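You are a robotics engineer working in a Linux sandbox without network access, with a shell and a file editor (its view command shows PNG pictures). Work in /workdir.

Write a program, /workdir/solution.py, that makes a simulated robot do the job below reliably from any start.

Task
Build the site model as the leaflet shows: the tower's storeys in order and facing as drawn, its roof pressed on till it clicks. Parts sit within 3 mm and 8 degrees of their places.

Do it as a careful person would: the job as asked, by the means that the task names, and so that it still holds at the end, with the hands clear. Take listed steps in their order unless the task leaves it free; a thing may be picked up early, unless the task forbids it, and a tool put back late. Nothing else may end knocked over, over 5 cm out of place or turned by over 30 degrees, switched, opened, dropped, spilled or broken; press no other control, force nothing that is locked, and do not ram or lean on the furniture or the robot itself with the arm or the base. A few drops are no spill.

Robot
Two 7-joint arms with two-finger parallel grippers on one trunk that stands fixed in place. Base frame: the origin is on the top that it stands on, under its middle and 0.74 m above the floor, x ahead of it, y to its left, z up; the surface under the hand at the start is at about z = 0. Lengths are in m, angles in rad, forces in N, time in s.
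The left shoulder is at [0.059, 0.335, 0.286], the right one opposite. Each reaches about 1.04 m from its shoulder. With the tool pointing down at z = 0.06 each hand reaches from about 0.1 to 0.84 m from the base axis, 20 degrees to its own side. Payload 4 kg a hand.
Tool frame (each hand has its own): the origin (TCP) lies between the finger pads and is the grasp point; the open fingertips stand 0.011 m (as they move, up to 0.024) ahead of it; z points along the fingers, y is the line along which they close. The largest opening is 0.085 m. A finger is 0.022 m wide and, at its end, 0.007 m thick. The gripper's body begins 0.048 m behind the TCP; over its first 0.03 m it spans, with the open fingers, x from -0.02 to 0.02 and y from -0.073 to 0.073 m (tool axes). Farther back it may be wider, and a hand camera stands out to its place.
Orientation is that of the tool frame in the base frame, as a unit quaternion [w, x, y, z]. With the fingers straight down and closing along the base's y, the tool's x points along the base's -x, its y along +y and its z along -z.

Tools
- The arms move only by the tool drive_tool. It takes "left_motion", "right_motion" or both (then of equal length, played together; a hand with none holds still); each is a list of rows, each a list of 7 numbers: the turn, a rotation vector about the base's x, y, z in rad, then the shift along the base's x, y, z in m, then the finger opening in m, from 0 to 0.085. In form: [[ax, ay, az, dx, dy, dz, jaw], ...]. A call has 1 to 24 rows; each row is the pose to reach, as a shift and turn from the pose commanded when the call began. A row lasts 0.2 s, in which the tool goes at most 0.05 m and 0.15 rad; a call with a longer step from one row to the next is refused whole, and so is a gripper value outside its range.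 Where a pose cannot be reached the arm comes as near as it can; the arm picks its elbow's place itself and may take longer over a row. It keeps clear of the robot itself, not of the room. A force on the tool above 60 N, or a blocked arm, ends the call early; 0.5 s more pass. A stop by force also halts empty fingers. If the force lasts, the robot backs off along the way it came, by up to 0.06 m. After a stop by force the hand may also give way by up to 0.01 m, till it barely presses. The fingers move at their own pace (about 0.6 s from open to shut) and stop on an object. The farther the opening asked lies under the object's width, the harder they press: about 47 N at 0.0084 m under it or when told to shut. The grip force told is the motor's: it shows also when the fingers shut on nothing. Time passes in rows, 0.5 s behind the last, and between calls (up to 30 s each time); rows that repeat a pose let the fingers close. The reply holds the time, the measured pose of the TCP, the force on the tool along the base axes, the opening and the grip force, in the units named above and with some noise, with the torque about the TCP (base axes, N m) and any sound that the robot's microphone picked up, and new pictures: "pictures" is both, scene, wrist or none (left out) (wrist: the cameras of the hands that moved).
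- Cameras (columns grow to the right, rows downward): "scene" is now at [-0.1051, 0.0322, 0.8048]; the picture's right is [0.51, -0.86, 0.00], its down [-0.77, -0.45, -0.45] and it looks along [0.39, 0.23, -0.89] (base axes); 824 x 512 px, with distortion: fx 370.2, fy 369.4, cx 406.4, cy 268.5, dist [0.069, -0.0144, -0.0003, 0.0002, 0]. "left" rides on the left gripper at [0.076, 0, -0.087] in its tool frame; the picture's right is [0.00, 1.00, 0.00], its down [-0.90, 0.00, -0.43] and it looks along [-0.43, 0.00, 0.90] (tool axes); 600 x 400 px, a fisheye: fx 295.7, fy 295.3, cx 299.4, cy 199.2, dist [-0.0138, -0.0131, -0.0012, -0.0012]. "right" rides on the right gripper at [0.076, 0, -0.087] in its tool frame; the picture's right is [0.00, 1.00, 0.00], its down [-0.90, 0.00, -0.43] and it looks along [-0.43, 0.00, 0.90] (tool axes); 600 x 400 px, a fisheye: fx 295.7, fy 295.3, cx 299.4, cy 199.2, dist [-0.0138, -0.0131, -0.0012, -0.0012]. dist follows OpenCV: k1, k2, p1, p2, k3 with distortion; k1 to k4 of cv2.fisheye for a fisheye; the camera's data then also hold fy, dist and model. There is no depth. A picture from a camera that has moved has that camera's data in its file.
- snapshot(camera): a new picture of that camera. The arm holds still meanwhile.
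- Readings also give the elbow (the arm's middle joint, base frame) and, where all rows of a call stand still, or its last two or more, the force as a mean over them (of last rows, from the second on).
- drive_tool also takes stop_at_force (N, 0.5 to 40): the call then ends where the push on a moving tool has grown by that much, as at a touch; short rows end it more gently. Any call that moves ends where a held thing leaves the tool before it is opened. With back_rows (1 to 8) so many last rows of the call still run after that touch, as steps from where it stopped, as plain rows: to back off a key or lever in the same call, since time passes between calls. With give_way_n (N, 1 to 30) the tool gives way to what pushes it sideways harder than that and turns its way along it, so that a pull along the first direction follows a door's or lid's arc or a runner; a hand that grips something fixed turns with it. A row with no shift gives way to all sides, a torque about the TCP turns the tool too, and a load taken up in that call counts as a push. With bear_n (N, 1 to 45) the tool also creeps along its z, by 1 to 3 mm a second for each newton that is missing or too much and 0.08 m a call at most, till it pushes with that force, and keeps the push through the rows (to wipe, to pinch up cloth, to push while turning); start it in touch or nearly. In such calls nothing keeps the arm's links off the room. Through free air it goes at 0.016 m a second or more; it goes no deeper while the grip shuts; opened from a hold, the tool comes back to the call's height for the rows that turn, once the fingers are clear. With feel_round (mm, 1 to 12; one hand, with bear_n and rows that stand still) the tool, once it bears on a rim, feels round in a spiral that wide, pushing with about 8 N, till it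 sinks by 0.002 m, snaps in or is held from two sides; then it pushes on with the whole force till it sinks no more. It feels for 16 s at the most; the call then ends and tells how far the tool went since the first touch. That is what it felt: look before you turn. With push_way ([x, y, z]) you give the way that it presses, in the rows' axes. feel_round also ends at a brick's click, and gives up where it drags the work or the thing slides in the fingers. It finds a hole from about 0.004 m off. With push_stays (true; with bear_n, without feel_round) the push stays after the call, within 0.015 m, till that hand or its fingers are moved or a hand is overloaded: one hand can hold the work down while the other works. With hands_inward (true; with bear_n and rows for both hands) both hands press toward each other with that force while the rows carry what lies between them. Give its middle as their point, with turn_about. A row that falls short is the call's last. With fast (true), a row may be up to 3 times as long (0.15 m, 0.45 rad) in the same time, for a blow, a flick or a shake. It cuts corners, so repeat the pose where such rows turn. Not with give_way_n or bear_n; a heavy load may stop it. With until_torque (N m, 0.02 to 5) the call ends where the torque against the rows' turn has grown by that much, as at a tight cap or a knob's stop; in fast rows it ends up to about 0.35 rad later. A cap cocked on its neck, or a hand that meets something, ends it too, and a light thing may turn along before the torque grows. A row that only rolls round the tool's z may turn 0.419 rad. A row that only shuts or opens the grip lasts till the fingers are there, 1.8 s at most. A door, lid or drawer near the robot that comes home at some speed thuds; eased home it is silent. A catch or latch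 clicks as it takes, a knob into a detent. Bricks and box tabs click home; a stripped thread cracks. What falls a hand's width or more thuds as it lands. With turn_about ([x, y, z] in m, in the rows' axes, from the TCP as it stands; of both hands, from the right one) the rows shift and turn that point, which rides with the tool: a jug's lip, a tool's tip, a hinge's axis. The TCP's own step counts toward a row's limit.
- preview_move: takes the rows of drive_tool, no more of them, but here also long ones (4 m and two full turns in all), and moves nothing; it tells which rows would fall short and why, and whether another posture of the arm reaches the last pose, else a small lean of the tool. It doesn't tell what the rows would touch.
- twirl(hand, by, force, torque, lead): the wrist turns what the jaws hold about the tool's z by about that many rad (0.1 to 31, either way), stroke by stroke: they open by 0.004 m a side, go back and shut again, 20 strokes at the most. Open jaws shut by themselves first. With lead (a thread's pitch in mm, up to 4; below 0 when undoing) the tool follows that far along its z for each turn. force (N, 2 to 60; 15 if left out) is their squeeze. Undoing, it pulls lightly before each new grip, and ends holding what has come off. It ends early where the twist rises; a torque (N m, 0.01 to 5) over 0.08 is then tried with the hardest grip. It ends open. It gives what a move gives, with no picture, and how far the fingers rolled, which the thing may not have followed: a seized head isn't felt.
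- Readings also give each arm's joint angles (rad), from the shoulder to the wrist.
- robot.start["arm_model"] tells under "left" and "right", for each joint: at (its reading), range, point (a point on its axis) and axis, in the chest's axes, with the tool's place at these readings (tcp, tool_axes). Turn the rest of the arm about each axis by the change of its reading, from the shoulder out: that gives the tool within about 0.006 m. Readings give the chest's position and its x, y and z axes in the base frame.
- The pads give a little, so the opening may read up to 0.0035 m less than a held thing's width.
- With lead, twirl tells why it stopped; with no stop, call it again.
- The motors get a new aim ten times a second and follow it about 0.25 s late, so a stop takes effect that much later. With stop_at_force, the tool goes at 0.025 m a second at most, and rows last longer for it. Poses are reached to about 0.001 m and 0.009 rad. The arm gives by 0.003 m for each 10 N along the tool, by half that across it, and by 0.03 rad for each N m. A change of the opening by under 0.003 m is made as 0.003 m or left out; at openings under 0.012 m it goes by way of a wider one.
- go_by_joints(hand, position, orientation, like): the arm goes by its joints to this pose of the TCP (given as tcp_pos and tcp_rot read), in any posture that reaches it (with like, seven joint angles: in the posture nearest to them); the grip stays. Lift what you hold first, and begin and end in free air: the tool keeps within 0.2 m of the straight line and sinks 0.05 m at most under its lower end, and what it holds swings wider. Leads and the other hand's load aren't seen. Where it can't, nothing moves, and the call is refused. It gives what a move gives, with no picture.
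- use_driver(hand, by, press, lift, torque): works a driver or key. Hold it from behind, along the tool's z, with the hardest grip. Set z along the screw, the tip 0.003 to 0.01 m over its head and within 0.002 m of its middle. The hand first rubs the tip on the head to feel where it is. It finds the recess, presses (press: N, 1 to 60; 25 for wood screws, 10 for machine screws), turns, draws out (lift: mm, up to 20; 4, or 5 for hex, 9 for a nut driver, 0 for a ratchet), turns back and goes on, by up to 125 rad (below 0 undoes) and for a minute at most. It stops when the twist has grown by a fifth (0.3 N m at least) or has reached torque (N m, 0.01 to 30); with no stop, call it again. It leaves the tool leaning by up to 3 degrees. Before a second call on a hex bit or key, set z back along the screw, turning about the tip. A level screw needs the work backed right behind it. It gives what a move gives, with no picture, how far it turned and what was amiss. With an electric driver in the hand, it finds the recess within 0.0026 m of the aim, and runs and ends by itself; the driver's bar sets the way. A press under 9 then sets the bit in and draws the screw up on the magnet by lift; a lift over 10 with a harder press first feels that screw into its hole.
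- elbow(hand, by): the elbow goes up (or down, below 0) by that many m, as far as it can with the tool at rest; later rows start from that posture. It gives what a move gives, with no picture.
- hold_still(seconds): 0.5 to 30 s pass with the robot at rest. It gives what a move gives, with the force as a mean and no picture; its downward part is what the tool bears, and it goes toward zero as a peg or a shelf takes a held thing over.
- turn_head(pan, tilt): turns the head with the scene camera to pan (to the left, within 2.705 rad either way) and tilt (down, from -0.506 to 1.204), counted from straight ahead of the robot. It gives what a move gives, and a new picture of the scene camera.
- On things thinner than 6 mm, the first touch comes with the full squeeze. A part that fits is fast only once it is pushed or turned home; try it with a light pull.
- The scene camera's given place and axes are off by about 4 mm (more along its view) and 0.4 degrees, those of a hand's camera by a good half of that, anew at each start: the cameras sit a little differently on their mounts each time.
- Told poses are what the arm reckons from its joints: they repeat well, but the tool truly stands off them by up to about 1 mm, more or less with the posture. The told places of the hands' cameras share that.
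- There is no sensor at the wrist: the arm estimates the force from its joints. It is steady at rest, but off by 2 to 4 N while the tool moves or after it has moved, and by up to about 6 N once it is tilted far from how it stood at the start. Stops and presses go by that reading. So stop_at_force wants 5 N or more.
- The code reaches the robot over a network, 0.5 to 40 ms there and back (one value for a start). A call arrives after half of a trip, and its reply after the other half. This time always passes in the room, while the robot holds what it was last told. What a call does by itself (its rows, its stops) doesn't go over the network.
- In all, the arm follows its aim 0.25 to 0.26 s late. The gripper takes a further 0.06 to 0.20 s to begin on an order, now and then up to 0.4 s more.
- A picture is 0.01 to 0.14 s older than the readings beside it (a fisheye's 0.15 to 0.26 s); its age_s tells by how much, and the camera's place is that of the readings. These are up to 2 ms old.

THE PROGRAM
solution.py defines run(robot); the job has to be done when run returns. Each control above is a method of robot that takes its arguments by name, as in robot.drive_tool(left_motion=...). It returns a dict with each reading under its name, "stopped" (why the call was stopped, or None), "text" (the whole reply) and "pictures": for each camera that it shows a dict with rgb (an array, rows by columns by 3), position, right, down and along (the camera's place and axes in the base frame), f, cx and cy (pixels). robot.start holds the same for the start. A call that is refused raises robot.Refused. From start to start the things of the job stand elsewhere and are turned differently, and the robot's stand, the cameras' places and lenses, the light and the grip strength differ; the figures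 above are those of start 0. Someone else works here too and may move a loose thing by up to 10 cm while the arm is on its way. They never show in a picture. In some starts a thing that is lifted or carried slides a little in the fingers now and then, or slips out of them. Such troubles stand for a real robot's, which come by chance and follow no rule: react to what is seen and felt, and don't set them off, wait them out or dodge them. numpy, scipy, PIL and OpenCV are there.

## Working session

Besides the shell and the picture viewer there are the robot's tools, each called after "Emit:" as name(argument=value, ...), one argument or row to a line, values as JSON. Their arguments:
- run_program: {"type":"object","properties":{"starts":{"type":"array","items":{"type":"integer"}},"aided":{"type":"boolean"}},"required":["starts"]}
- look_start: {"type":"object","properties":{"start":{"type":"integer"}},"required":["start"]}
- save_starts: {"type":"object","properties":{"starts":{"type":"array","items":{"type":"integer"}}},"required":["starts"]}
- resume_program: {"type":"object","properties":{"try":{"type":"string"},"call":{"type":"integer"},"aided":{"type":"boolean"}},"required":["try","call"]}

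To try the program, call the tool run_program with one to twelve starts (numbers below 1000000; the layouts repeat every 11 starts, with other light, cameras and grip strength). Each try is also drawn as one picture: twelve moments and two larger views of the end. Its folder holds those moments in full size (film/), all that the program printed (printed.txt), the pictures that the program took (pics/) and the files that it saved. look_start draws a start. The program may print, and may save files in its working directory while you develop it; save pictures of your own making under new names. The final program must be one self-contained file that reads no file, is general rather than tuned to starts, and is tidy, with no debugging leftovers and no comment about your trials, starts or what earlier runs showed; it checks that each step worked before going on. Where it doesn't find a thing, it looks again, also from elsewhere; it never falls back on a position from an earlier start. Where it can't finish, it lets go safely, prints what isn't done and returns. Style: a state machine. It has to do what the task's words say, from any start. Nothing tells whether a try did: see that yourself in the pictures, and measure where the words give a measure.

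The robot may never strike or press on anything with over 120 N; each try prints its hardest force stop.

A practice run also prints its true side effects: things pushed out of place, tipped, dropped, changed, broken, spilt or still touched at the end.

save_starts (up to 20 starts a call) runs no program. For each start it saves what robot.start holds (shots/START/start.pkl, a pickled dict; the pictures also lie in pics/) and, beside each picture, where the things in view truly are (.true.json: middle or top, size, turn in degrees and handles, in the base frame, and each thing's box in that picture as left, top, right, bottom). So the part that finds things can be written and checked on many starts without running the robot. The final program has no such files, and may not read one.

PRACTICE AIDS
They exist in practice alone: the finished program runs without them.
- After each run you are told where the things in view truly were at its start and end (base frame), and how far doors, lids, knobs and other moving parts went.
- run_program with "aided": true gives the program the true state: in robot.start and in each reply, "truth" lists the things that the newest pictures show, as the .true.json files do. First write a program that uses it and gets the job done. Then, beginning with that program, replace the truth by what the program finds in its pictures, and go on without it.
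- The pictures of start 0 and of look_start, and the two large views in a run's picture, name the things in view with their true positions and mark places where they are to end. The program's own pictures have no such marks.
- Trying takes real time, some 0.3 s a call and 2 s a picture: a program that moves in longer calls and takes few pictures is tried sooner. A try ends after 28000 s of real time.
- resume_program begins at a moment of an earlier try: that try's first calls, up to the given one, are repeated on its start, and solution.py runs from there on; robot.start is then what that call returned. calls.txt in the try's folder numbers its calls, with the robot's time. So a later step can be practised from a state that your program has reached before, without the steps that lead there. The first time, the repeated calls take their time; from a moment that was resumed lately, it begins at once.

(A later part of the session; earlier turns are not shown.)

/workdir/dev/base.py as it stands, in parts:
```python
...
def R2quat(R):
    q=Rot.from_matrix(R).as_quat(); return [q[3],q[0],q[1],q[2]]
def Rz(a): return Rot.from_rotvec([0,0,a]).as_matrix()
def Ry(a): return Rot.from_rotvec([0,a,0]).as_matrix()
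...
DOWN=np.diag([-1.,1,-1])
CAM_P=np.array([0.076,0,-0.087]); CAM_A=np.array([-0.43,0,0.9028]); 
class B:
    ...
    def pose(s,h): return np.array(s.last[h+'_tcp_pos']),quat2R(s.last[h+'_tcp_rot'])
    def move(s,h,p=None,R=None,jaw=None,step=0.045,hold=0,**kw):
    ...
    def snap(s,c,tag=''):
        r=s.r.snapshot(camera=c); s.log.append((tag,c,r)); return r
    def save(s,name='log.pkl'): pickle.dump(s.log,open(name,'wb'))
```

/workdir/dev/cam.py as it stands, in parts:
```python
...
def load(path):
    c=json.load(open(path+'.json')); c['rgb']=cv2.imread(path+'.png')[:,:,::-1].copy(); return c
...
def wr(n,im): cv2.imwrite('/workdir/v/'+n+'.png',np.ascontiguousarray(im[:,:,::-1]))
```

View /workdir/v/a.png

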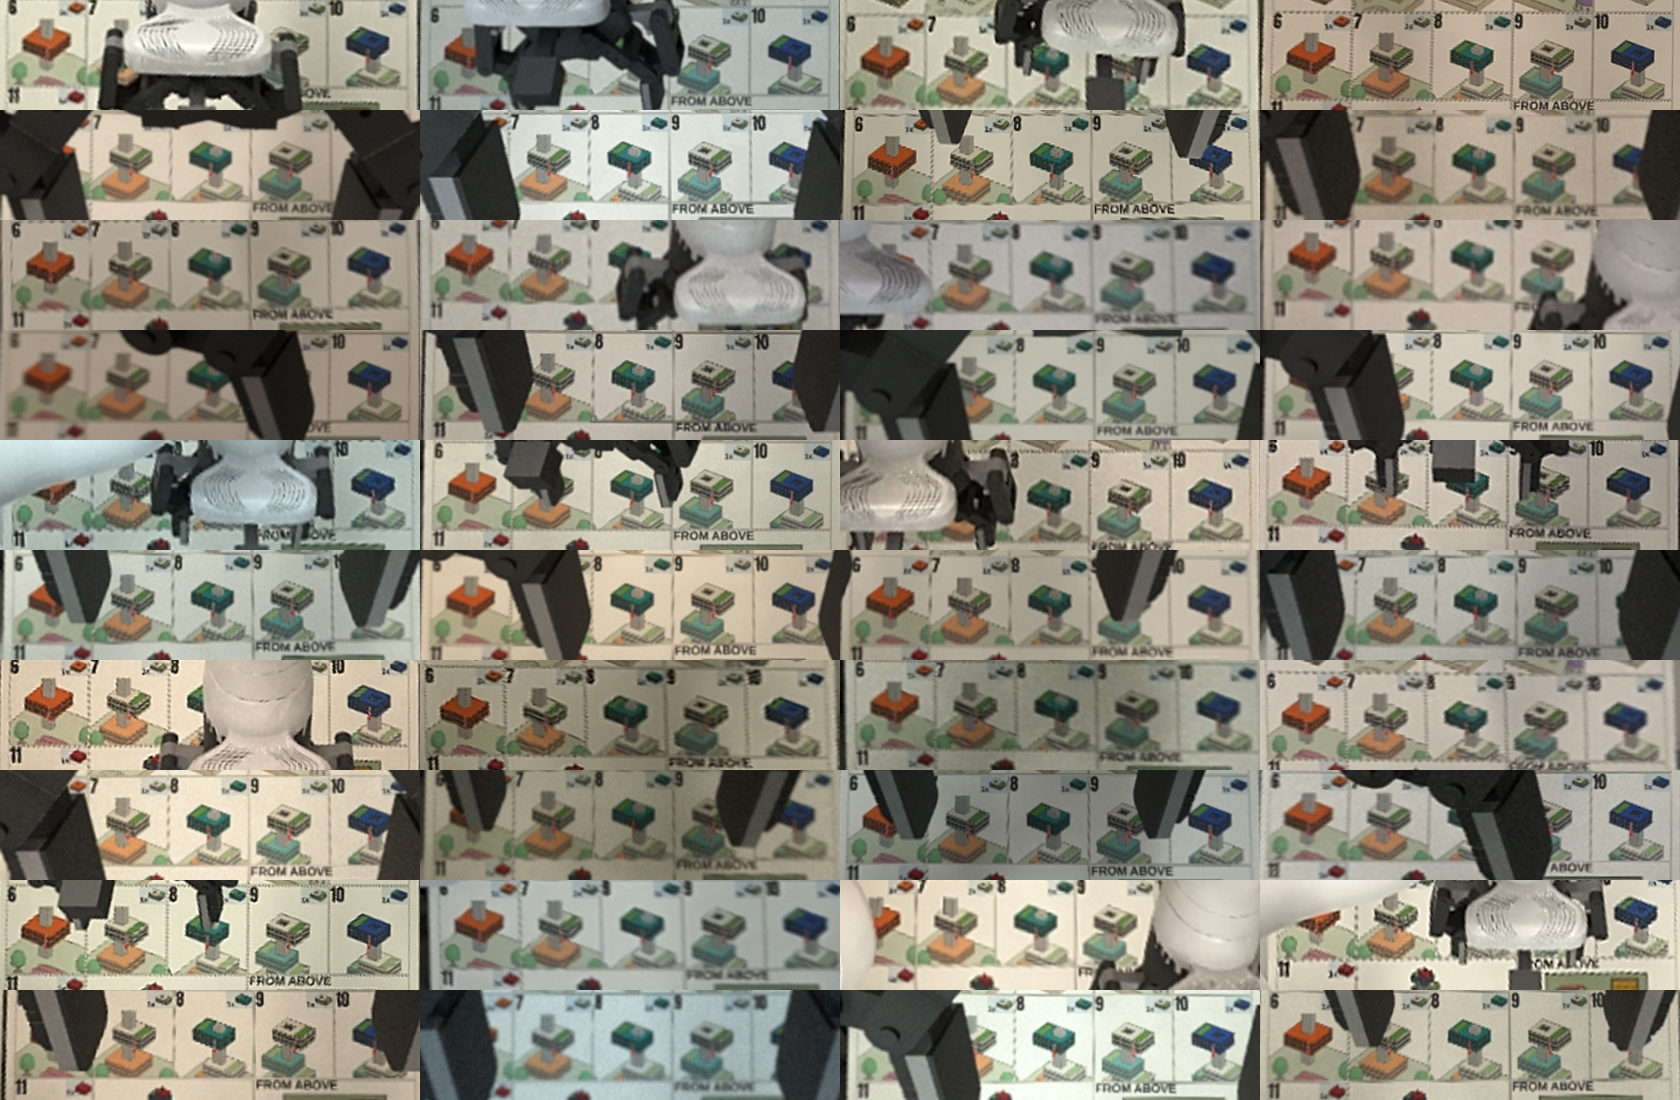

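Emit:
run_program(
  starts=[4],
  aided=true,
)

```text
start 4: the program ran to its end; ended at 64 s after 56 calls; force stops 0; side effects: none; picture: runs/004_start4/film.png
truly, at the start (base frame, m): orange storey block middle [0.422, -0.05, 0.019], turned -33.0 degrees; white storey block middle [0.04, -0.117, 0.011], turned -36.0 degrees; teal storey block middle [0.251, -0.006, 0.019], turned 107.0 degrees; white storey block middle [0.44, -0.128, 0.019], turned 2.0 degrees; blue storey block middle [0.463, 0.041, 0.017], turned 126.0 degrees; market hall middle [0.46, -0.269, 0.025], turned 139.0 degrees; planetarium dome middle [0.369, -0.495, 0.029], turned -19.0 degrees; foot bridge middle [0.452, -0.406, 0.016], turned 1.0 degrees; model tree middle [0.118, -0.444, 0.024], turned -146.0 degrees; model tree middle [0.153, -0.24, 0.024], turned -130.0 degrees; model tree middle [0.251, -0.471, 0.032], turned 13.0 degrees; tower roof middle [0.412, 0.14, 0.022], turned 178.0 degrees; collect tray middle [0.508, -0.82, 0.03], turned -90.0 degrees; control board leaflet middle [0.622, 0.025, 0.133], turned -90.0 degrees; site model leaflet middle [0.622, -0.425, 0.133], turned -90.0 degrees; site plate middle [0.286, -0.2, 0.077], turned -90.0 degrees
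truly, at the end (base frame, m): orange storey block middle [0.422, -0.05, 0.019], turned -33.0 degrees; white storey block middle [0.04, -0.117, 0.011], turned -36.0 degrees; teal storey block middle [0.251, -0.006, 0.019], turned 107.0 degrees; white storey block middle [0.44, -0.128, 0.019], turned 2.0 degrees; blue storey block middle [0.463, 0.041, 0.017], turned 126.0 degrees; market hall middle [0.46, -0.269, 0.025], turned 139.0 degrees; planetarium dome middle [0.369, -0.495, 0.029], turned -19.0 degrees; foot bridge middle [0.452, -0.406, 0.016], turned 1.0 degrees; model tree middle [0.118, -0.444, 0.024], turned -146.0 degrees; model tree middle [0.153, -0.24, 0.024], turned -130.0 degrees; model tree middle [0.251, -0.471, 0.032], turned 13.0 degrees; tower roof middle [0.412, 0.14, 0.022], turned 178.0 degrees; site plate middle [0.286, -0.2, 0.077], turned -90.0 degrees; model kit board middle [0.323, -0.2, 0.009], turned -90.0 degrees; control board leaflet middle [0.622, 0.025, 0.133], turned -90.0 degrees; site model leaflet middle [0.622, -0.425, 0.133], turned -90.0 degrees
_grip_force: 0.1
left_joint angles: [0.607, 0.517, -0.161, 0.995, 0.08, 1.637, 2.4]
left_elbow: [0.233, 0.2161, 0.652]

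[ 0.484 -0.128  0.089] [0.0, -6.283] [3.047, -0.307, 2.438, 1.96, 0.209, 0.942, -3.079]
market hall
short right [ 0.46  -0.269  0.2  ] [ 0.392 -0.171  0.201] time: 43.1
left_tcp_pos: [0.4599, -0.0003, 0.3638]
left_tcp_rot: [0.0, 0.0, 1.0, 0.0]
left_contact_force: [0.3, -0.4, 0.3]
left_torque: [0.09, 0.01, -0.01]
left_opening: 0.0852
left_grip_force: 0.1
left_joint angles: [0.607, 0.517, -0.161, 0.993, 0.08, 1.637, 2.4]
left_elbow: [0.233, 0.2161, 0.652]

short right [ 0.504 -0.269  0.095] [ 0.399 -0.179  0.194] time: 43.9
left_tcp_pos: [0.4599, -0.0002, 0.3637]
left_tcp_rot: [0.0, 0.0, 1.0, 0.0]
left_contact_force: [0.2, -0.4, 0.3]
left_torque: [0.08, 0.02, -0.01]
left_opening: 0.0852
left_grip_force: 0.1
left_joint angles: [0.607, 0.517, -0.161, 0.995, 0.08, 1.635, 2.4]
left_elbow: [0.233, 0.2161, 0.652]

[ 0.504 -0.269  0.095] [0.0, -6.283] [3.042, -0.305, 2.608, 1.948, 0.147, 0.922, -3.075]
planetarium dome
[ 0.413 -0.495  0.099] [0.349, -6.283] [2.4, -0.508, 2.806, 2.009, 0.264, 0.665, -2.906]
foot bridge
[ 0.496 -0.406  0.086] [0.0, -6.283] [2.772, -0.607, 2.936, 1.841, 0.178, 0.709, -3.072]
model tree
[ 0.295 -0.471  0.102] [0.524, -6.283] [2.135, -0.326, 2.674, 2.36, 0.304, 0.506, -2.848]
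tower roof
short right [0.412 0.14  0.2  ] [ 0.367 -0.093  0.2  ] time: 63.0
left_tcp_pos: [0.4599, -0.0001, 0.3637]
left_tcp_rot: [0.0, 0.0, 1.0, 0.0]
left_contact_force: [1.0, 0.1, -0.1]
left_torque: [0.0, 0.1, 0.01]
left_opening: 0.0852
left_grip_force: 0.0
left_joint angles: [0.607, 0.517, -0.161, 0.993, 0.08, 1.637, 2.4]
left_elbow: [0.233, 0.2161, 0.652]
rig
short right [0.456 0.14  0.092] [ 0.367 -0.093  0.2  ] time: 63.7
left_tcp_pos: [0.4599, -0.0002, 0.3638]
left_tcp_rot: [0.0, 0.0, 1.0, 0.0]
left_contact_force: [0.9, -0.1, 0.1]
left_torque: [0.02, 0.1, 0.01]
left_opening: 0.0852
left_grip_force: 0.1
left_joint angles: [0.607, 0.517, -0.161, 0.993, 0.08, 1.637, 2.4]
left_elbow: [0.233, 0.2161, 0.652]
ri
[0.456 0.14  0.092] [0.175, 0.0] [1.581, 0.749, 1.553, 1.89, -0.78, 1.328, -2.943]
short right [ 0.367 -0.093  0.25 ] [ 0.368 -0.094  0.206] time: 64.5
left_tcp_pos: [0.4599, -0.0002, 0.3637]
left_tcp_rot: [0.0, 0.0, 1.0, 0.0]
left_contact_force: [0.8, 0.0, 0.3]
left_torque: [0.0, 0.09, 0.02]
left_opening: 0.0852
left_grip_force: 0.1
left_joint angles: [0.607, 0.517, -0.161, 0.993, 0.08, 1.637, 2.4]
left_elbow: [0.233, 0.2161, 0.652]
rig
```

```bash
cd /workdir; cat runs/004_start4/printed.txt | grep -v '^left_\|^$' | cut -c1-150 | head -40; ls runs/004_start4/pics | grep png; python3 -c "
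import cv2,numpy as np,glob
f=sorted(glob.glob('runs/004_start4/pics/*_right.png'))[1:]
ims=[cv2.imread(x) for x in f]
ims+=[ims[0]*0]*9
cv2.imwrite('v/a.png',np.clip(1.3*np.vstack([np.hstack(ims[k:k+3]) for k in (0,3,6)]),0,255).astype(np.uint8))
cv2.imwrite('v/b.png',np.clip(1.3*np.vstack([np.hstack(ims[k:k+3]) for k in (9,12,15)]),0,255).astype(np.uint8))
"
```

```text
[ 0.322 -0.26   0.133] [1.396, -6.283] [0.967, 0.265, 0.867, 2.328, -0.335, 0.668, -2.993]
[ 0.372 -0.27   0.084] [1.047, -6.283] [0.717, 0.478, 0.703, 2.257, -0.572, 0.581, -2.719]
[ 0.292 -0.27   0.084] [1.396, -6.283] [0.831, 0.353, 0.733, 2.491, -0.567, 0.443, -2.751]
[ 0.269 -0.23   0.084] [2.443, -6.283] [0.812, 0.309, 0.449, 2.499, -0.34, 0.384, -2.155]
short right [ 0.246 -0.22   0.112] [ 0.255 -0.223  0.105] time: 14.9
[ 0.246 -0.22   0.112] [0.873, -6.283] [-0.731, 0.571, -1.353, 2.529, 0.871, 0.534, -3.056]
[ 0.306 -0.13   0.228] [1.396, -6.283] [-0.915, 0.625, -1.731, 2.201, 0.449, 0.764, -2.608]
[ 0.306 -0.096  0.216] [0.524, -6.283] [-0.152, 0.436, -1.223, 1.948, 0.466, 1.084, -2.834]
[ 0.35  -0.14   0.216] [0.698, -6.283] [1.613, 0.504, 1.478, 1.981, -0.553, 1.173, -3.053]
[ 0.338 -0.2    0.225] [0.873, -6.283] [1.398, 0.592, 1.553, 1.944, -0.56, 1.415, -2.784]
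[ 0.234 -0.199  0.225] [1.92, -2.793] [2.218, -0.522, 0.888, 2.363, 0.623, 1.171, -1.677]
orange storey block
short right [ 0.422 -0.05   0.2  ] [ 0.382 -0.136  0.2  ] time: 36.2
ri
short right [ 0.466 -0.05   0.089] [ 0.383 -0.136  0.2  ] time: 37.0
r
[ 0.466 -0.05   0.089] [0.0, -6.283] [3.06, -0.349, 2.414, 1.911, 0.267, 0.984, -3.068]
white storey block
short right [ 0.04  -0.117  0.2  ] [ 0.372 -0.137  0.201] time: 38.5
short right [ 0.084 -0.117  0.081] [ 0.366 -0.138  0.198] time: 39.2
r
[ 0.084 -0.117  0.081] [0.0, -6.283] [3.058, -0.302, 2.433, 1.97, 0.216, 0.941, -3.067]
white storey block
short right [ 0.44  -0.128  0.2  ] [ 0.369 -0.138  0.201] time: 40.7
short right [ 0.484 -0.128  0.089] [ 0.371 -0.14   0.199] time: 41.4
[ 0.484 -0.128  0.089] [0.0, -6.283] [3.047, -0.307, 2.438, 1.96, 0.209, 0.942, -3.079]
market hall
short right [ 0.46  -0.269  0.2  ] [ 0.392 -0.171  0.201] time: 43.1
short right [ 0.504 -0.269  0.095] [ 0.399 -0.179  0.194] time: 43.9
[ 0.504 -0.269  0.095] [0.0, -6.283] [3.042, -0.305, 2.608, 1.948, 0.147, 0.922, -3.075]
planetarium dome
[ 0.413 -0.495  0.099] [0.349, -6.283] [2.4, -0.508, 2.806, 2.009, 0.264, 0.665, -2.906]
foot bridge
[ 0.496 -0.406  0.086] [0.0, -6.283] [2.772, -0.607, 2.936, 1.841, 0.178, 0.709, -3.072]
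model tree
[ 0.295 -0.471  0.102] [0.524, -6.283] [2.135, -0.326, 2.674, 2.36, 0.304, 0.506, -2.848]
tower roof
short right [0.412 0.14  0.2  ] [ 0.367 -0.093  0.2  ] time: 63.0
rig
short right [0.456 0.14  0.092] [ 0.367 -0.093  0.2  ] time: 63.7
000_left.png
000_right.png
000_scene.png
004_right.png
006_right.png
008_right.png
011_right.png
013_right.png
015_right.png
018_right.png
020_right.png
023_right.png
027_right.png
033_right.png
037_right.png
042_right.png
046_right.png
051_right.png
056_right.png
060_right.png
066_right.png
```

View /workdir/v/a.png

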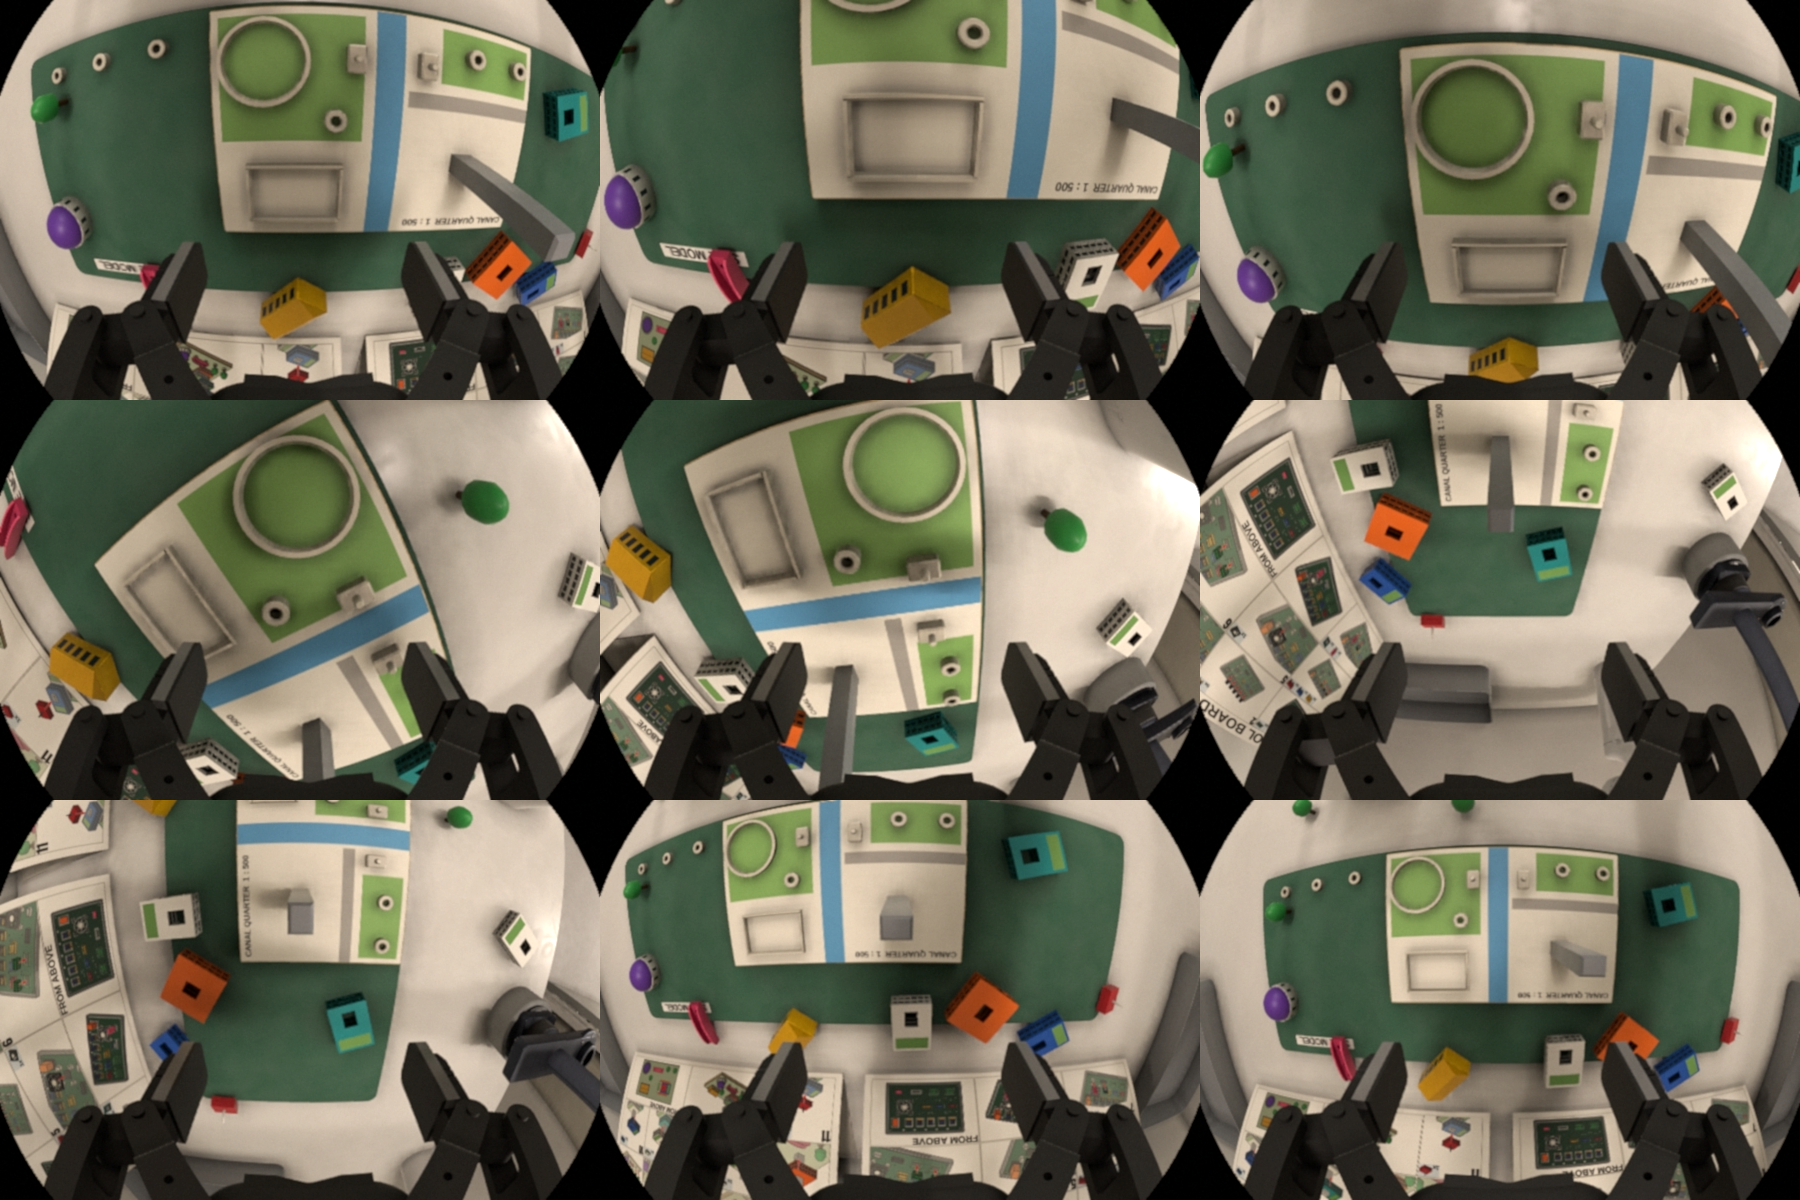

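View /workdir/v/b.png

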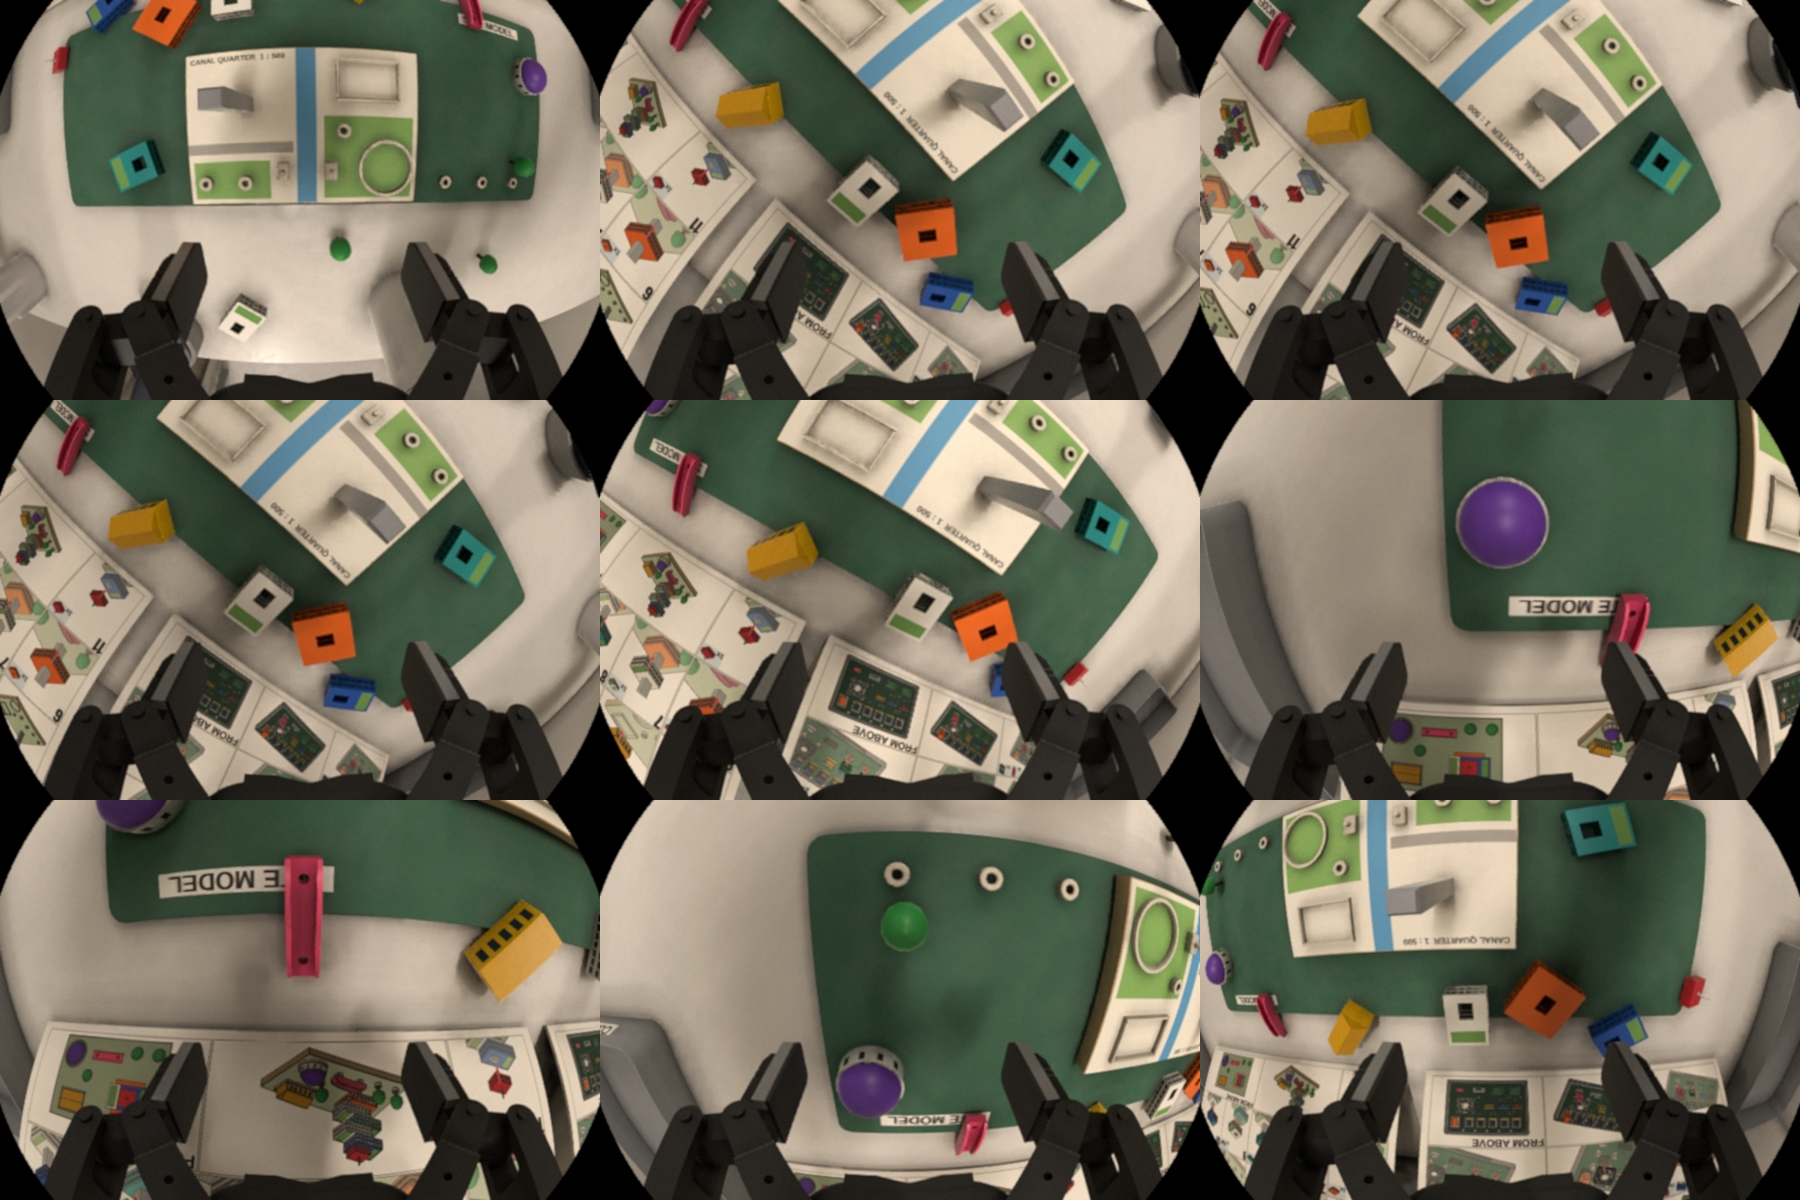

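```bash
cd /workdir
cat > dev/kin.py <<'EOF'
class Kin:
    def __init__(s, model, chest):
        s.at=np.array(model['at']); s.lim=np.array(model['range'])
        s.pt=np.array(model['point'])+chest; s.ax=np.array(model['axis']); s.ax/=np.linalg.norm(s.ax,axis=1)[:,None]
        s.tcp=np.array(model['tcp'])+chest; s.R0=Rot.from_matrix(np.array(model['tool_axes']).T).as_matrix()
        s.K=np.array([[[0,-a[2],a[1]],[a[2],0,-a[0]],[-a[1],a[0],0]] for a in s.ax]); s.K2=s.K@s.K
    def fk(s,q):
        q=np.atleast_2d(q); n=len(q); d=q-s.at
        R=np.tile(np.eye(3),(n,1,1)); t=np.zeros((n,3)); P=np.zeros((n,7,3)); A=np.zeros((n,7,3))
        for i in range(7):
            P[:,i]=R@s.pt[i]+t; A[:,i]=R@s.ax[i]
            R=R@(np.eye(3)+np.sin(d[:,i,None,None])*s.K[i]+(1-np.cos(d[:,i,None,None]))*s.K2[i])
            t=P[:,i]-R@s.pt[i]
        return R@s.tcp+t, R@s.R0, P, A
    def ik(s,p,R,q,it=25,fix=2):
        q=np.atleast_2d(q).copy()
        for _ in range(it):
            p1,R1,P,A=s.fk(q)
            e=np.hstack([p-p1,0.3*Rot.from_matrix(R@R1.transpose(0,2,1)).as_rotvec()])
            J=np.concatenate([np.cross(A,p1[:,None]-P),0.3*A],2).transpose(0,2,1)
            J[:,:,fix]=0
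            dq=(J.transpose(0,2,1)@np.linalg.solve(J@J.transpose(0,2,1)+1e-4*np.eye(6),e[...,None]))[...,0]
            q+=dq/np.maximum(1,np.abs(dq).max(1)/0.4)[:,None]
        q=(q+np.pi)%(2*np.pi)-np.pi
        return q,np.linalg.norm(e,axis=1)
    def solve(s,p,R,q3=0):
        w=p-0.31*R[:,2]; az=np.arctan2(w[1]-s.pt[0][1],w[0]-s.pt[0][0])
        q=np.array([[az*s.ax[0][2],0.6,q3,1.6,0,1.0,a] for a in (-2,0,2)])
        q,e=s.ik(p,R,q,40)
        ok=(e<1e-3)&(q[:,5]>0)&(q[:,3]>0)&(np.abs(q[:,4])<2.2)
        if not ok.any(): return None
        return q[ok][0]
EOF
cat dev/base.py dev/kin.py > /tmp/k.py; cat >> /tmp/k.py <<'EOF'
s=pickle.load(open('shots/4/start.pkl','rb'))
np.set_printoptions(precision=3,suppress=True,linewidth=150)
for h in ('left','right'):
    K=Kin(s['arm_model'][h],np.array(s['chest position']))
    p,R,P,A=K.fk(np.zeros(7)); print(h,p,R[0]); print(np.hstack([P[0],A[0]]))
    for yaw in (0,90,180,-90):
        print(yaw,K.solve(np.array([0.5,0.33 if h=='left' else -0.33,0.1]),Rz(np.radians(yaw))@DOWN))
L=pickle.load(open('runs/004_start4/log.pkl','rb'))
print(L[0][2].keys())
EOF
python3 /tmp/k.py
```

```text
left [[0.06  0.329 1.33 ]] [[-1.  0. -0.]
 [-0. -1.  0.]
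 [-0.  0.  1.]]
[[ 0.06   0.33   0.158  0.     0.    -1.   ]
 [ 0.06   0.335  0.286 -0.     1.     0.   ]
 [ 0.06   0.342  0.496 -0.     0.     1.   ]
 [ 0.06   0.335  0.707 -0.     1.     0.   ]
 [ 0.06   0.329  0.915  0.    -0.     1.   ]
 [ 0.06   0.329  1.021 -0.     1.    -0.   ]
 [ 0.06   0.329  1.188 -0.     0.     1.   ]]
0 [-0.003  0.569  0.     1.827 -0.     0.746 -3.139]
90 [-0.003  0.569  0.     1.827 -0.     0.746  1.574]
180 [-0.003  0.569  0.     1.827 -0.     0.746  0.003]
-90 [-0.003  0.569  0.     1.827 -0.     0.746 -1.568]
right [[ 0.06  -0.329  1.33 ]] [[-1.  0. -0.]
 [-0. -1.  0.]
 [-0.  0.  1.]]
[[ 0.06  -0.33   0.158  0.     0.     1.   ]
 [ 0.06  -0.335  0.286  0.     1.     0.   ]
 [ 0.06  -0.342  0.496  0.     0.    -1.   ]
 [ 0.06  -0.335  0.707 -0.     1.    -0.   ]
 [ 0.06  -0.329  0.915 -0.    -0.    -1.   ]
 [ 0.06  -0.329  1.021 -0.     1.    -0.   ]
 [ 0.06  -0.329  1.188  0.    -0.    -1.   ]]
0 [-0.003  0.569  0.     1.827  0.     0.746 -3.139]
90 [-0.003  0.569  0.     1.827  0.     0.746 -1.568]
180 [-0.003  0.569  0.     1.827  0.     0.746  0.003]
-90 [-0.003  0.569  0.     1.827  0.     0.746  1.574]
dict_keys(['stopped', 'text', 'taken', 'truth', 'pictures'])
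```

```bash
cd /workdir; cat dev/base.py dev/kin.py > solution.py; cat >> solution.py <<'EOF'
def run(robot):
    np.set_printoptions(precision=3,suppress=True,linewidth=150)
    b=B(robot)
    K={h:Kin(robot.start['arm_model'][h],np.array(robot.start['chest position'])) for h in ('left','right')}
    T=robot.start['truth']
    P=np.array([o for o in T if o['name']=='site plate'][0]['centre']); P[2]=0.024
    def go(h,p,R):
        q=K[h].solve(np.array(p),R)
        if q is None or q[3]>2.48 or q[5]<0.2 or q[5]>2.0 or abs(q[6])>2.9: print('noik',p,q); return False
        t=b.last['time']
        try: b.last=robot.go_by_joints(hand=h,position=[float(x) for x in p],orientation=[float(x) for x in R2quat(R)],like=q.tolist())
        except robot.Refused as e: print('refused',p,q,e); return False
        p1,R1=b.pose(h)
        print('go %.1fs'%(b.last['time']-t),q,'dq',np.abs(np.array(b.last[h+'_joint angles'])-q).max().round(3),'err',(p1-p)*1000,b.last['stopped'] or '')
        return True
    def look(h,t,dist,yaw=0,pitch=0,tag=''):
        R=Rz(np.radians(yaw))@Ry(-np.radians(pitch))@DOWN
        a=R@np.array([-0.2,0,0.98])
        p=np.array(t)-a*dist-R@CAM_P
        q=K[h].solve(p,R)
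        if q is None or q[3]>2.48 or q[5]<0.2 or q[5]>2.0 or abs(q[6])>2.9: print('noik',tag,yaw,p,q); return
        if not go(h,[p[0],p[1],max(p[2]+0.02,0.2)],R): return
        b.move(h,p,R,hold=2); print('   ',np.array(b.last[h+'_joint angles'])-q); b.snap(h,tag)
        b.move(h,[p[0],p[1],max(p[2]+0.02,0.2)],R)
    h='left'
    go('right',[0.35,-0.2,0.3],Rz(2.5)@DOWN)
    for yaw in (180,90,-90):
        look(h,P,0.27,yaw,10,'plate')
    look(h,P+[-0.04,-0.06,0],0.15,180,15,'plate')
    look(h,P+[0.04,-0.07,0],0.15,180,15,'plate')
    look(h,P+[0.04,-0.07,0],0.15,90,25,'plate')
    look(h,P+[-0.05,-0.02,0],0.15,135,35,'plate')
    look(h,P+[-0.055,0.07,0],0.15,-110,35,'plate')
    look(h,P+[0.02,0.06,0.122],0.135,180,20,'core')
    look(h,P+[0.02,0.06,0.122],0.135,-90,20,'core')
    look(h,P+[0.02,0.06,0.122],0.135,90,30,'core')
    for o in T:
        c=o['centre']
        if o['name'] in ('foot bridge','market hall') : ys=(90,-90,170)
        elif o['name']=='white storey block' and c[0]>0.2: ys=(-90,180,-135)
        elif o['name']=='tower roof': ys=(-90,180,-135)
        elif o['name']=='orange storey block': ys=(-90,90)
        elif o['name']=='planetarium dome' or (o['name']=='model tree' and c[0]>0.2): ys=(90,180)
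        else: continue
        for k,y in enumerate(ys): look(h,c,0.145,y,(0 if y==170 else 25 if k!=1 else 10),o['name'])
    # look at the other hand
    go(h,[0.3,0.25,0.35],Rz(-1.57)@DOWN)
    for yaw,jaw in ((180,0.085),(180,0.03),(90,0.085),(90,0.03)):
        go('right',[0.3,-0.1,0.25],Rz(np.radians(yaw))@DOWN); b.move('right',jaw=jaw,hold=4)
        R=Rz(-np.pi/2)@Ry(-np.radians(70))@DOWN
        go(h,[0.3,0.1,0.36],R); b.snap(h,'hand'); b.log.append(('pose','right',b.last))
    b.save()
EOF
```

```text
(no output)
```

Emit:
run_program(
  starts=[11],
  aided=true,
)

```text
start 11: the program ran to its end; ended at 251 s after 134 calls; force stops 0; side effects: none; picture: runs/005_start11/film.png
truly, at the start (base frame, m): orange storey block middle [0.454, 0.495, 0.018], turned -25.0 degrees; white storey block middle [0.038, 0.484, 0.011], turned 36.0 degrees; teal storey block middle [0.14, 0.466, 0.011], turned -33.0 degrees; white storey block middle [0.292, 0.484, 0.019], turned 8.0 degrees; blue storey block middle [0.358, 0.645, 0.017], turned -61.0 degrees; market hall middle [0.419, 0.177, 0.027], turned 14.0 degrees; planetarium dome middle [0.181, -0.014, 0.026], turned -174.0 degrees; foot bridge middle [0.414, 0.329, 0.017], turned -85.0 degrees; model tree middle [0.218, 0.095, 0.032], turned -82.0 degrees; model tree middle [0.111, 0.169, 0.024], turned 159.0 degrees; model tree middle [0.158, 0.088, 0.024], turned 121.0 degrees; tower roof middle [0.229, 0.621, 0.025], turned 172.0 degrees; site model leaflet middle [0.602, 0.044, 0.133], turned -88.0 degrees; site plate middle [0.286, 0.3, 0.077], turned -90.0 degrees; control board leaflet middle [0.622, 0.525, 0.133], turned -90.0 degrees; model kit board middle [0.323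, 0.3, 0.009], turned -90.0 degrees
truly, at the end (base frame, m): orange storey block middle [0.454, 0.495, 0.018], turned -25.0 degrees; white storey block middle [0.038, 0.484, 0.011], turned 36.0 degrees; white storey block middle [0.292, 0.484, 0.019], turned 8.0 degrees; blue storey block middle [0.358, 0.645, 0.017], turned -61.0 degrees; market hall middle [0.419, 0.177, 0.027], turned 13.0 degrees; planetarium dome middle [0.181, -0.014, 0.026], turned -174.0 degrees; foot bridge middle [0.414, 0.329, 0.017], turned -85.0 degrees; model tree middle [0.218, 0.095, 0.032], turned -82.0 degrees; model tree middle [0.111, 0.169, 0.024], turned 159.0 degrees; model tree middle [0.158, 0.088, 0.024], turned 121.0 degrees; tower roof middle [0.229, 0.621, 0.025], turned 172.0 degrees; site model leaflet middle [0.602, 0.044, 0.133], turned -88.0 degrees; collect tray middle [0.508, -0.32, 0.03], turned -90.0 degrees; site plate middle [0.286, 0.3, 0.077], turned -90.0 degrees; model kit board middle [0.323, 0.3, 0.009], turned -90.0 degrees
0.082  0.3  ] 
    [-0.026  0.001 -0.031 -0.001  0.019 -0.003 -0.015]
go 5.2s [ 0.429  0.22   0.     1.988  0.     0.934 -0.254] dq 0.026 err [-0.214  0.039 -0.1  ] 
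    [-0.024  0.003 -0.026 -0.002  0.017 -0.001 -0.017]
go 2.9s [1.308 0.516 0.    1.632 0.111 1.418 0.222] dq 0.033 err [ 0.   -0.01  0.5 ] 
    [-0.025  0.002 -0.038  0.002  0.022 -0.002 -0.023]
go 4.4s [ 1.185  0.28   0.     1.921 -0.191  1.014 -1.078] dq 0.019 err [-0.582 -0.3    0.2  ] 
    [-0.044 -0.    -0.052  0.002  0.03  -0.011 -0.025]
go 6.6s [0.303 0.321 0.    1.958 0.482 1.054 0.985] dq 0.01 err [0.2  0.09 0.  ] 
    [ 0.034 -0.001  0.04   0.004 -0.019 -0.013  0.019]
go 7.5s [-0.05   0.248  0.     1.968 -0.216  0.945 -1.393] dq 0.038 err [-0.3   -0.082  0.2  ] 
    [-0.027  0.004 -0.037 -0.004  0.032 -0.002 -0.033]
go 5.2s [-0.029  0.142  0.     2.089  0.     0.91   0.203] dq 0.044 err [ 0.486 -0.161 -0.3  ] 
    [-0.008 -0.003 -0.003  0.002 -0.007 -0.002  0.01 ]
go 3.6s [1.139 0.339 0.    1.931 0.186 1.278 0.341] dq 0.038 err [ 0.   -0.11  0.  ] 
    [-0.032 -0.001 -0.04   0.     0.016  0.002 -0.02 ]
go 4.1s [ 0.925  0.117  0.     2.139 -0.166  0.997 -0.827] dq 0.042 err [ 0.418 -0.4    0.1  ] 
    [-0.036  0.001 -0.045  0.001  0.024 -0.01  -0.029]
go 5.9s [-1.177  0.448  0.     1.75  -0.167  1.353 -0.324] dq 0.042 err [ 0.2  -0.19 -0.4 ] 
    [ 0.016 -0.     0.024  0.001 -0.014  0.003  0.017]
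go 4.3s [-1.006  0.229  0.     1.993  0.173  1.02   0.908] dq 0.003 err [-0.582 -0.2    0.3  ] 
    [ 0.023 -0.001  0.03   0.004 -0.023 -0.009  0.021]
go 2.8s [-0.984  0.465  0.     1.721  0.085  1.385  0.165] dq 0.047 err [ 0.054  0.254 -0.2  ] 
    [ 0.022 -0.006  0.033  0.007 -0.017 -0.007  0.013]
go 6.6s [ 0.315 -0.14   0.     1.848  0.     1.433 -1.887] dq 0.06 err [0.2 0.1 0.2] 
go 1.6s [ 0.761  0.127  0.     1.919 -0.     1.096 -0.761] dq 0.068 err [ 0.   0.4 -0.6] 
go 4.1s [-0.254  0.102  0.     2.331 -1.155  1.464 -0.686] dq 0.023 err [ 0.1  0.1 -0.1] 
go 0.8s [ 0.761  0.127  0.     1.919 -0.     1.096 -0.761] dq 0.066 err [ 0.1 -0.1 -0.5] 
go 0.7s [-0.254  0.102  0.     2.331 -1.155  1.464 -0.686] dq 0.024 err [ 0.   0.1 -0.2] 
go 5.3s [ 0.76   0.127  0.     1.919 -0.     1.096 -2.331] dq 0.059 err [ 0.5  0.  -0.7] 
go 0.7s [-0.254  0.102  0.     2.331 -1.155  1.464 -0.686] dq 0.024 err [ 0.   0.1 -0.2] 
go 0.8s [ 0.76   0.127  0.     1.919 -0.     1.096 -2.331] dq 0.059 err [ 0.2 -0.2 -0.1] 
go 0.7s [-0.254  0.102  0.     2.331 -1.155  1.464 -0.686] dq 0.024 err [ 0.   0.1 -0.2]
```

```bash
cd /workdir; grep -v '^go\|^    ' runs/005_start11/printed.txt | cut -c1-200; cat > /tmp/a.py <<'EOF'
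import sys; sys.path.insert(0,'/workdir/dev')
from cam import *
L=pickle.load(open('runs/005_start11/log.pkl','rb'))
print([(i,t) for i,(t,c,r) in enumerate(L)])
ims=[r['pictures'][c]['rgb'] for t,c,r in L if t in('hand',)]
wr('a',np.vstack([np.hstack(ims[:2]),np.hstack(ims[2:])]))
ims=[cv2.resize(r['pictures'][c]['rgb'][45:225,210:390],None,fx=2,fy=2,interpolation=cv2.INTER_CUBIC) for t,c,r in L if t not in('hand','pose','plate')]
ims+=[ims[0]*0]*5
wr('b',np.vstack([np.hstack(ims[k:k+5]) for k in range(0,len(ims)-5,5)]))
EOF
python3 /tmp/a.py
```

```text
short left [0.23  0.367 0.1  ] [0.231 0.371 0.109] time: 62.5
left_tcp_pos: [0.231, 0.3706, 0.1088]
left_tcp_rot: [0.2, 0.785, 0.544, -0.219]
left_contact_force: [-3.4, 4.5, 32.9]
left_mean force: [-4.73, 5.26, 34.45]
left_torque: [0.06, -2.4, 0.46]
left_opening: 0.0857
left_grip_force: 0.6
left_joint angles: [-0.813, 0.476, -0.024, 2.323, -0.377, 0
short left [0.23  0.367 0.2  ] [0.229 0.364 0.191] time: 63.7
left_tcp_pos: [0.2287, 0.3636, 0.1906]
left_tcp_rot: [0.145, 0.778, 0.547, -0.271]
left_contact_force: [0.2, -2.3, -0.1]
left_torque: [0.06, -0.21, -0.08]
left_opening: 0.0853
left_grip_force: 0.0
left_joint angles: [-0.658, 0.297, 0.012, 2.178, -0.265, 1.258, -0.398]
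left_elbow: [0.154, 
[(0, 'plate'), (1, 'plate'), (2, 'plate'), (3, 'plate'), (4, 'plate'), (5, 'plate'), (6, 'plate'), (7, 'plate'), (8, 'core'), (9, 'core'), (10, 'core'), (11, 'orange storey block'), (12, 'orange storey block'), (13, 'white storey block'), (14, 'white storey block'), (15, 'white storey block'), (16, 'market hall'), (17, 'market hall'), (18, 'market hall'), (19, 'planetarium dome'), (20, 'planetarium dome'), (21, 'foot bridge'), (22, 'foot bridge'), (23, 'foot bridge'), (24, 'model tree'), (25, 'model tree'), (26, 'tower roof'), (27, 'tower roof'), (28, 'tower roof'), (29, 'hand'), (30, 'pose'), (31, 'hand'), (32, 'pose'), (33, 'hand'), (34, 'pose'), (35, 'hand'), (36, 'pose')]
```

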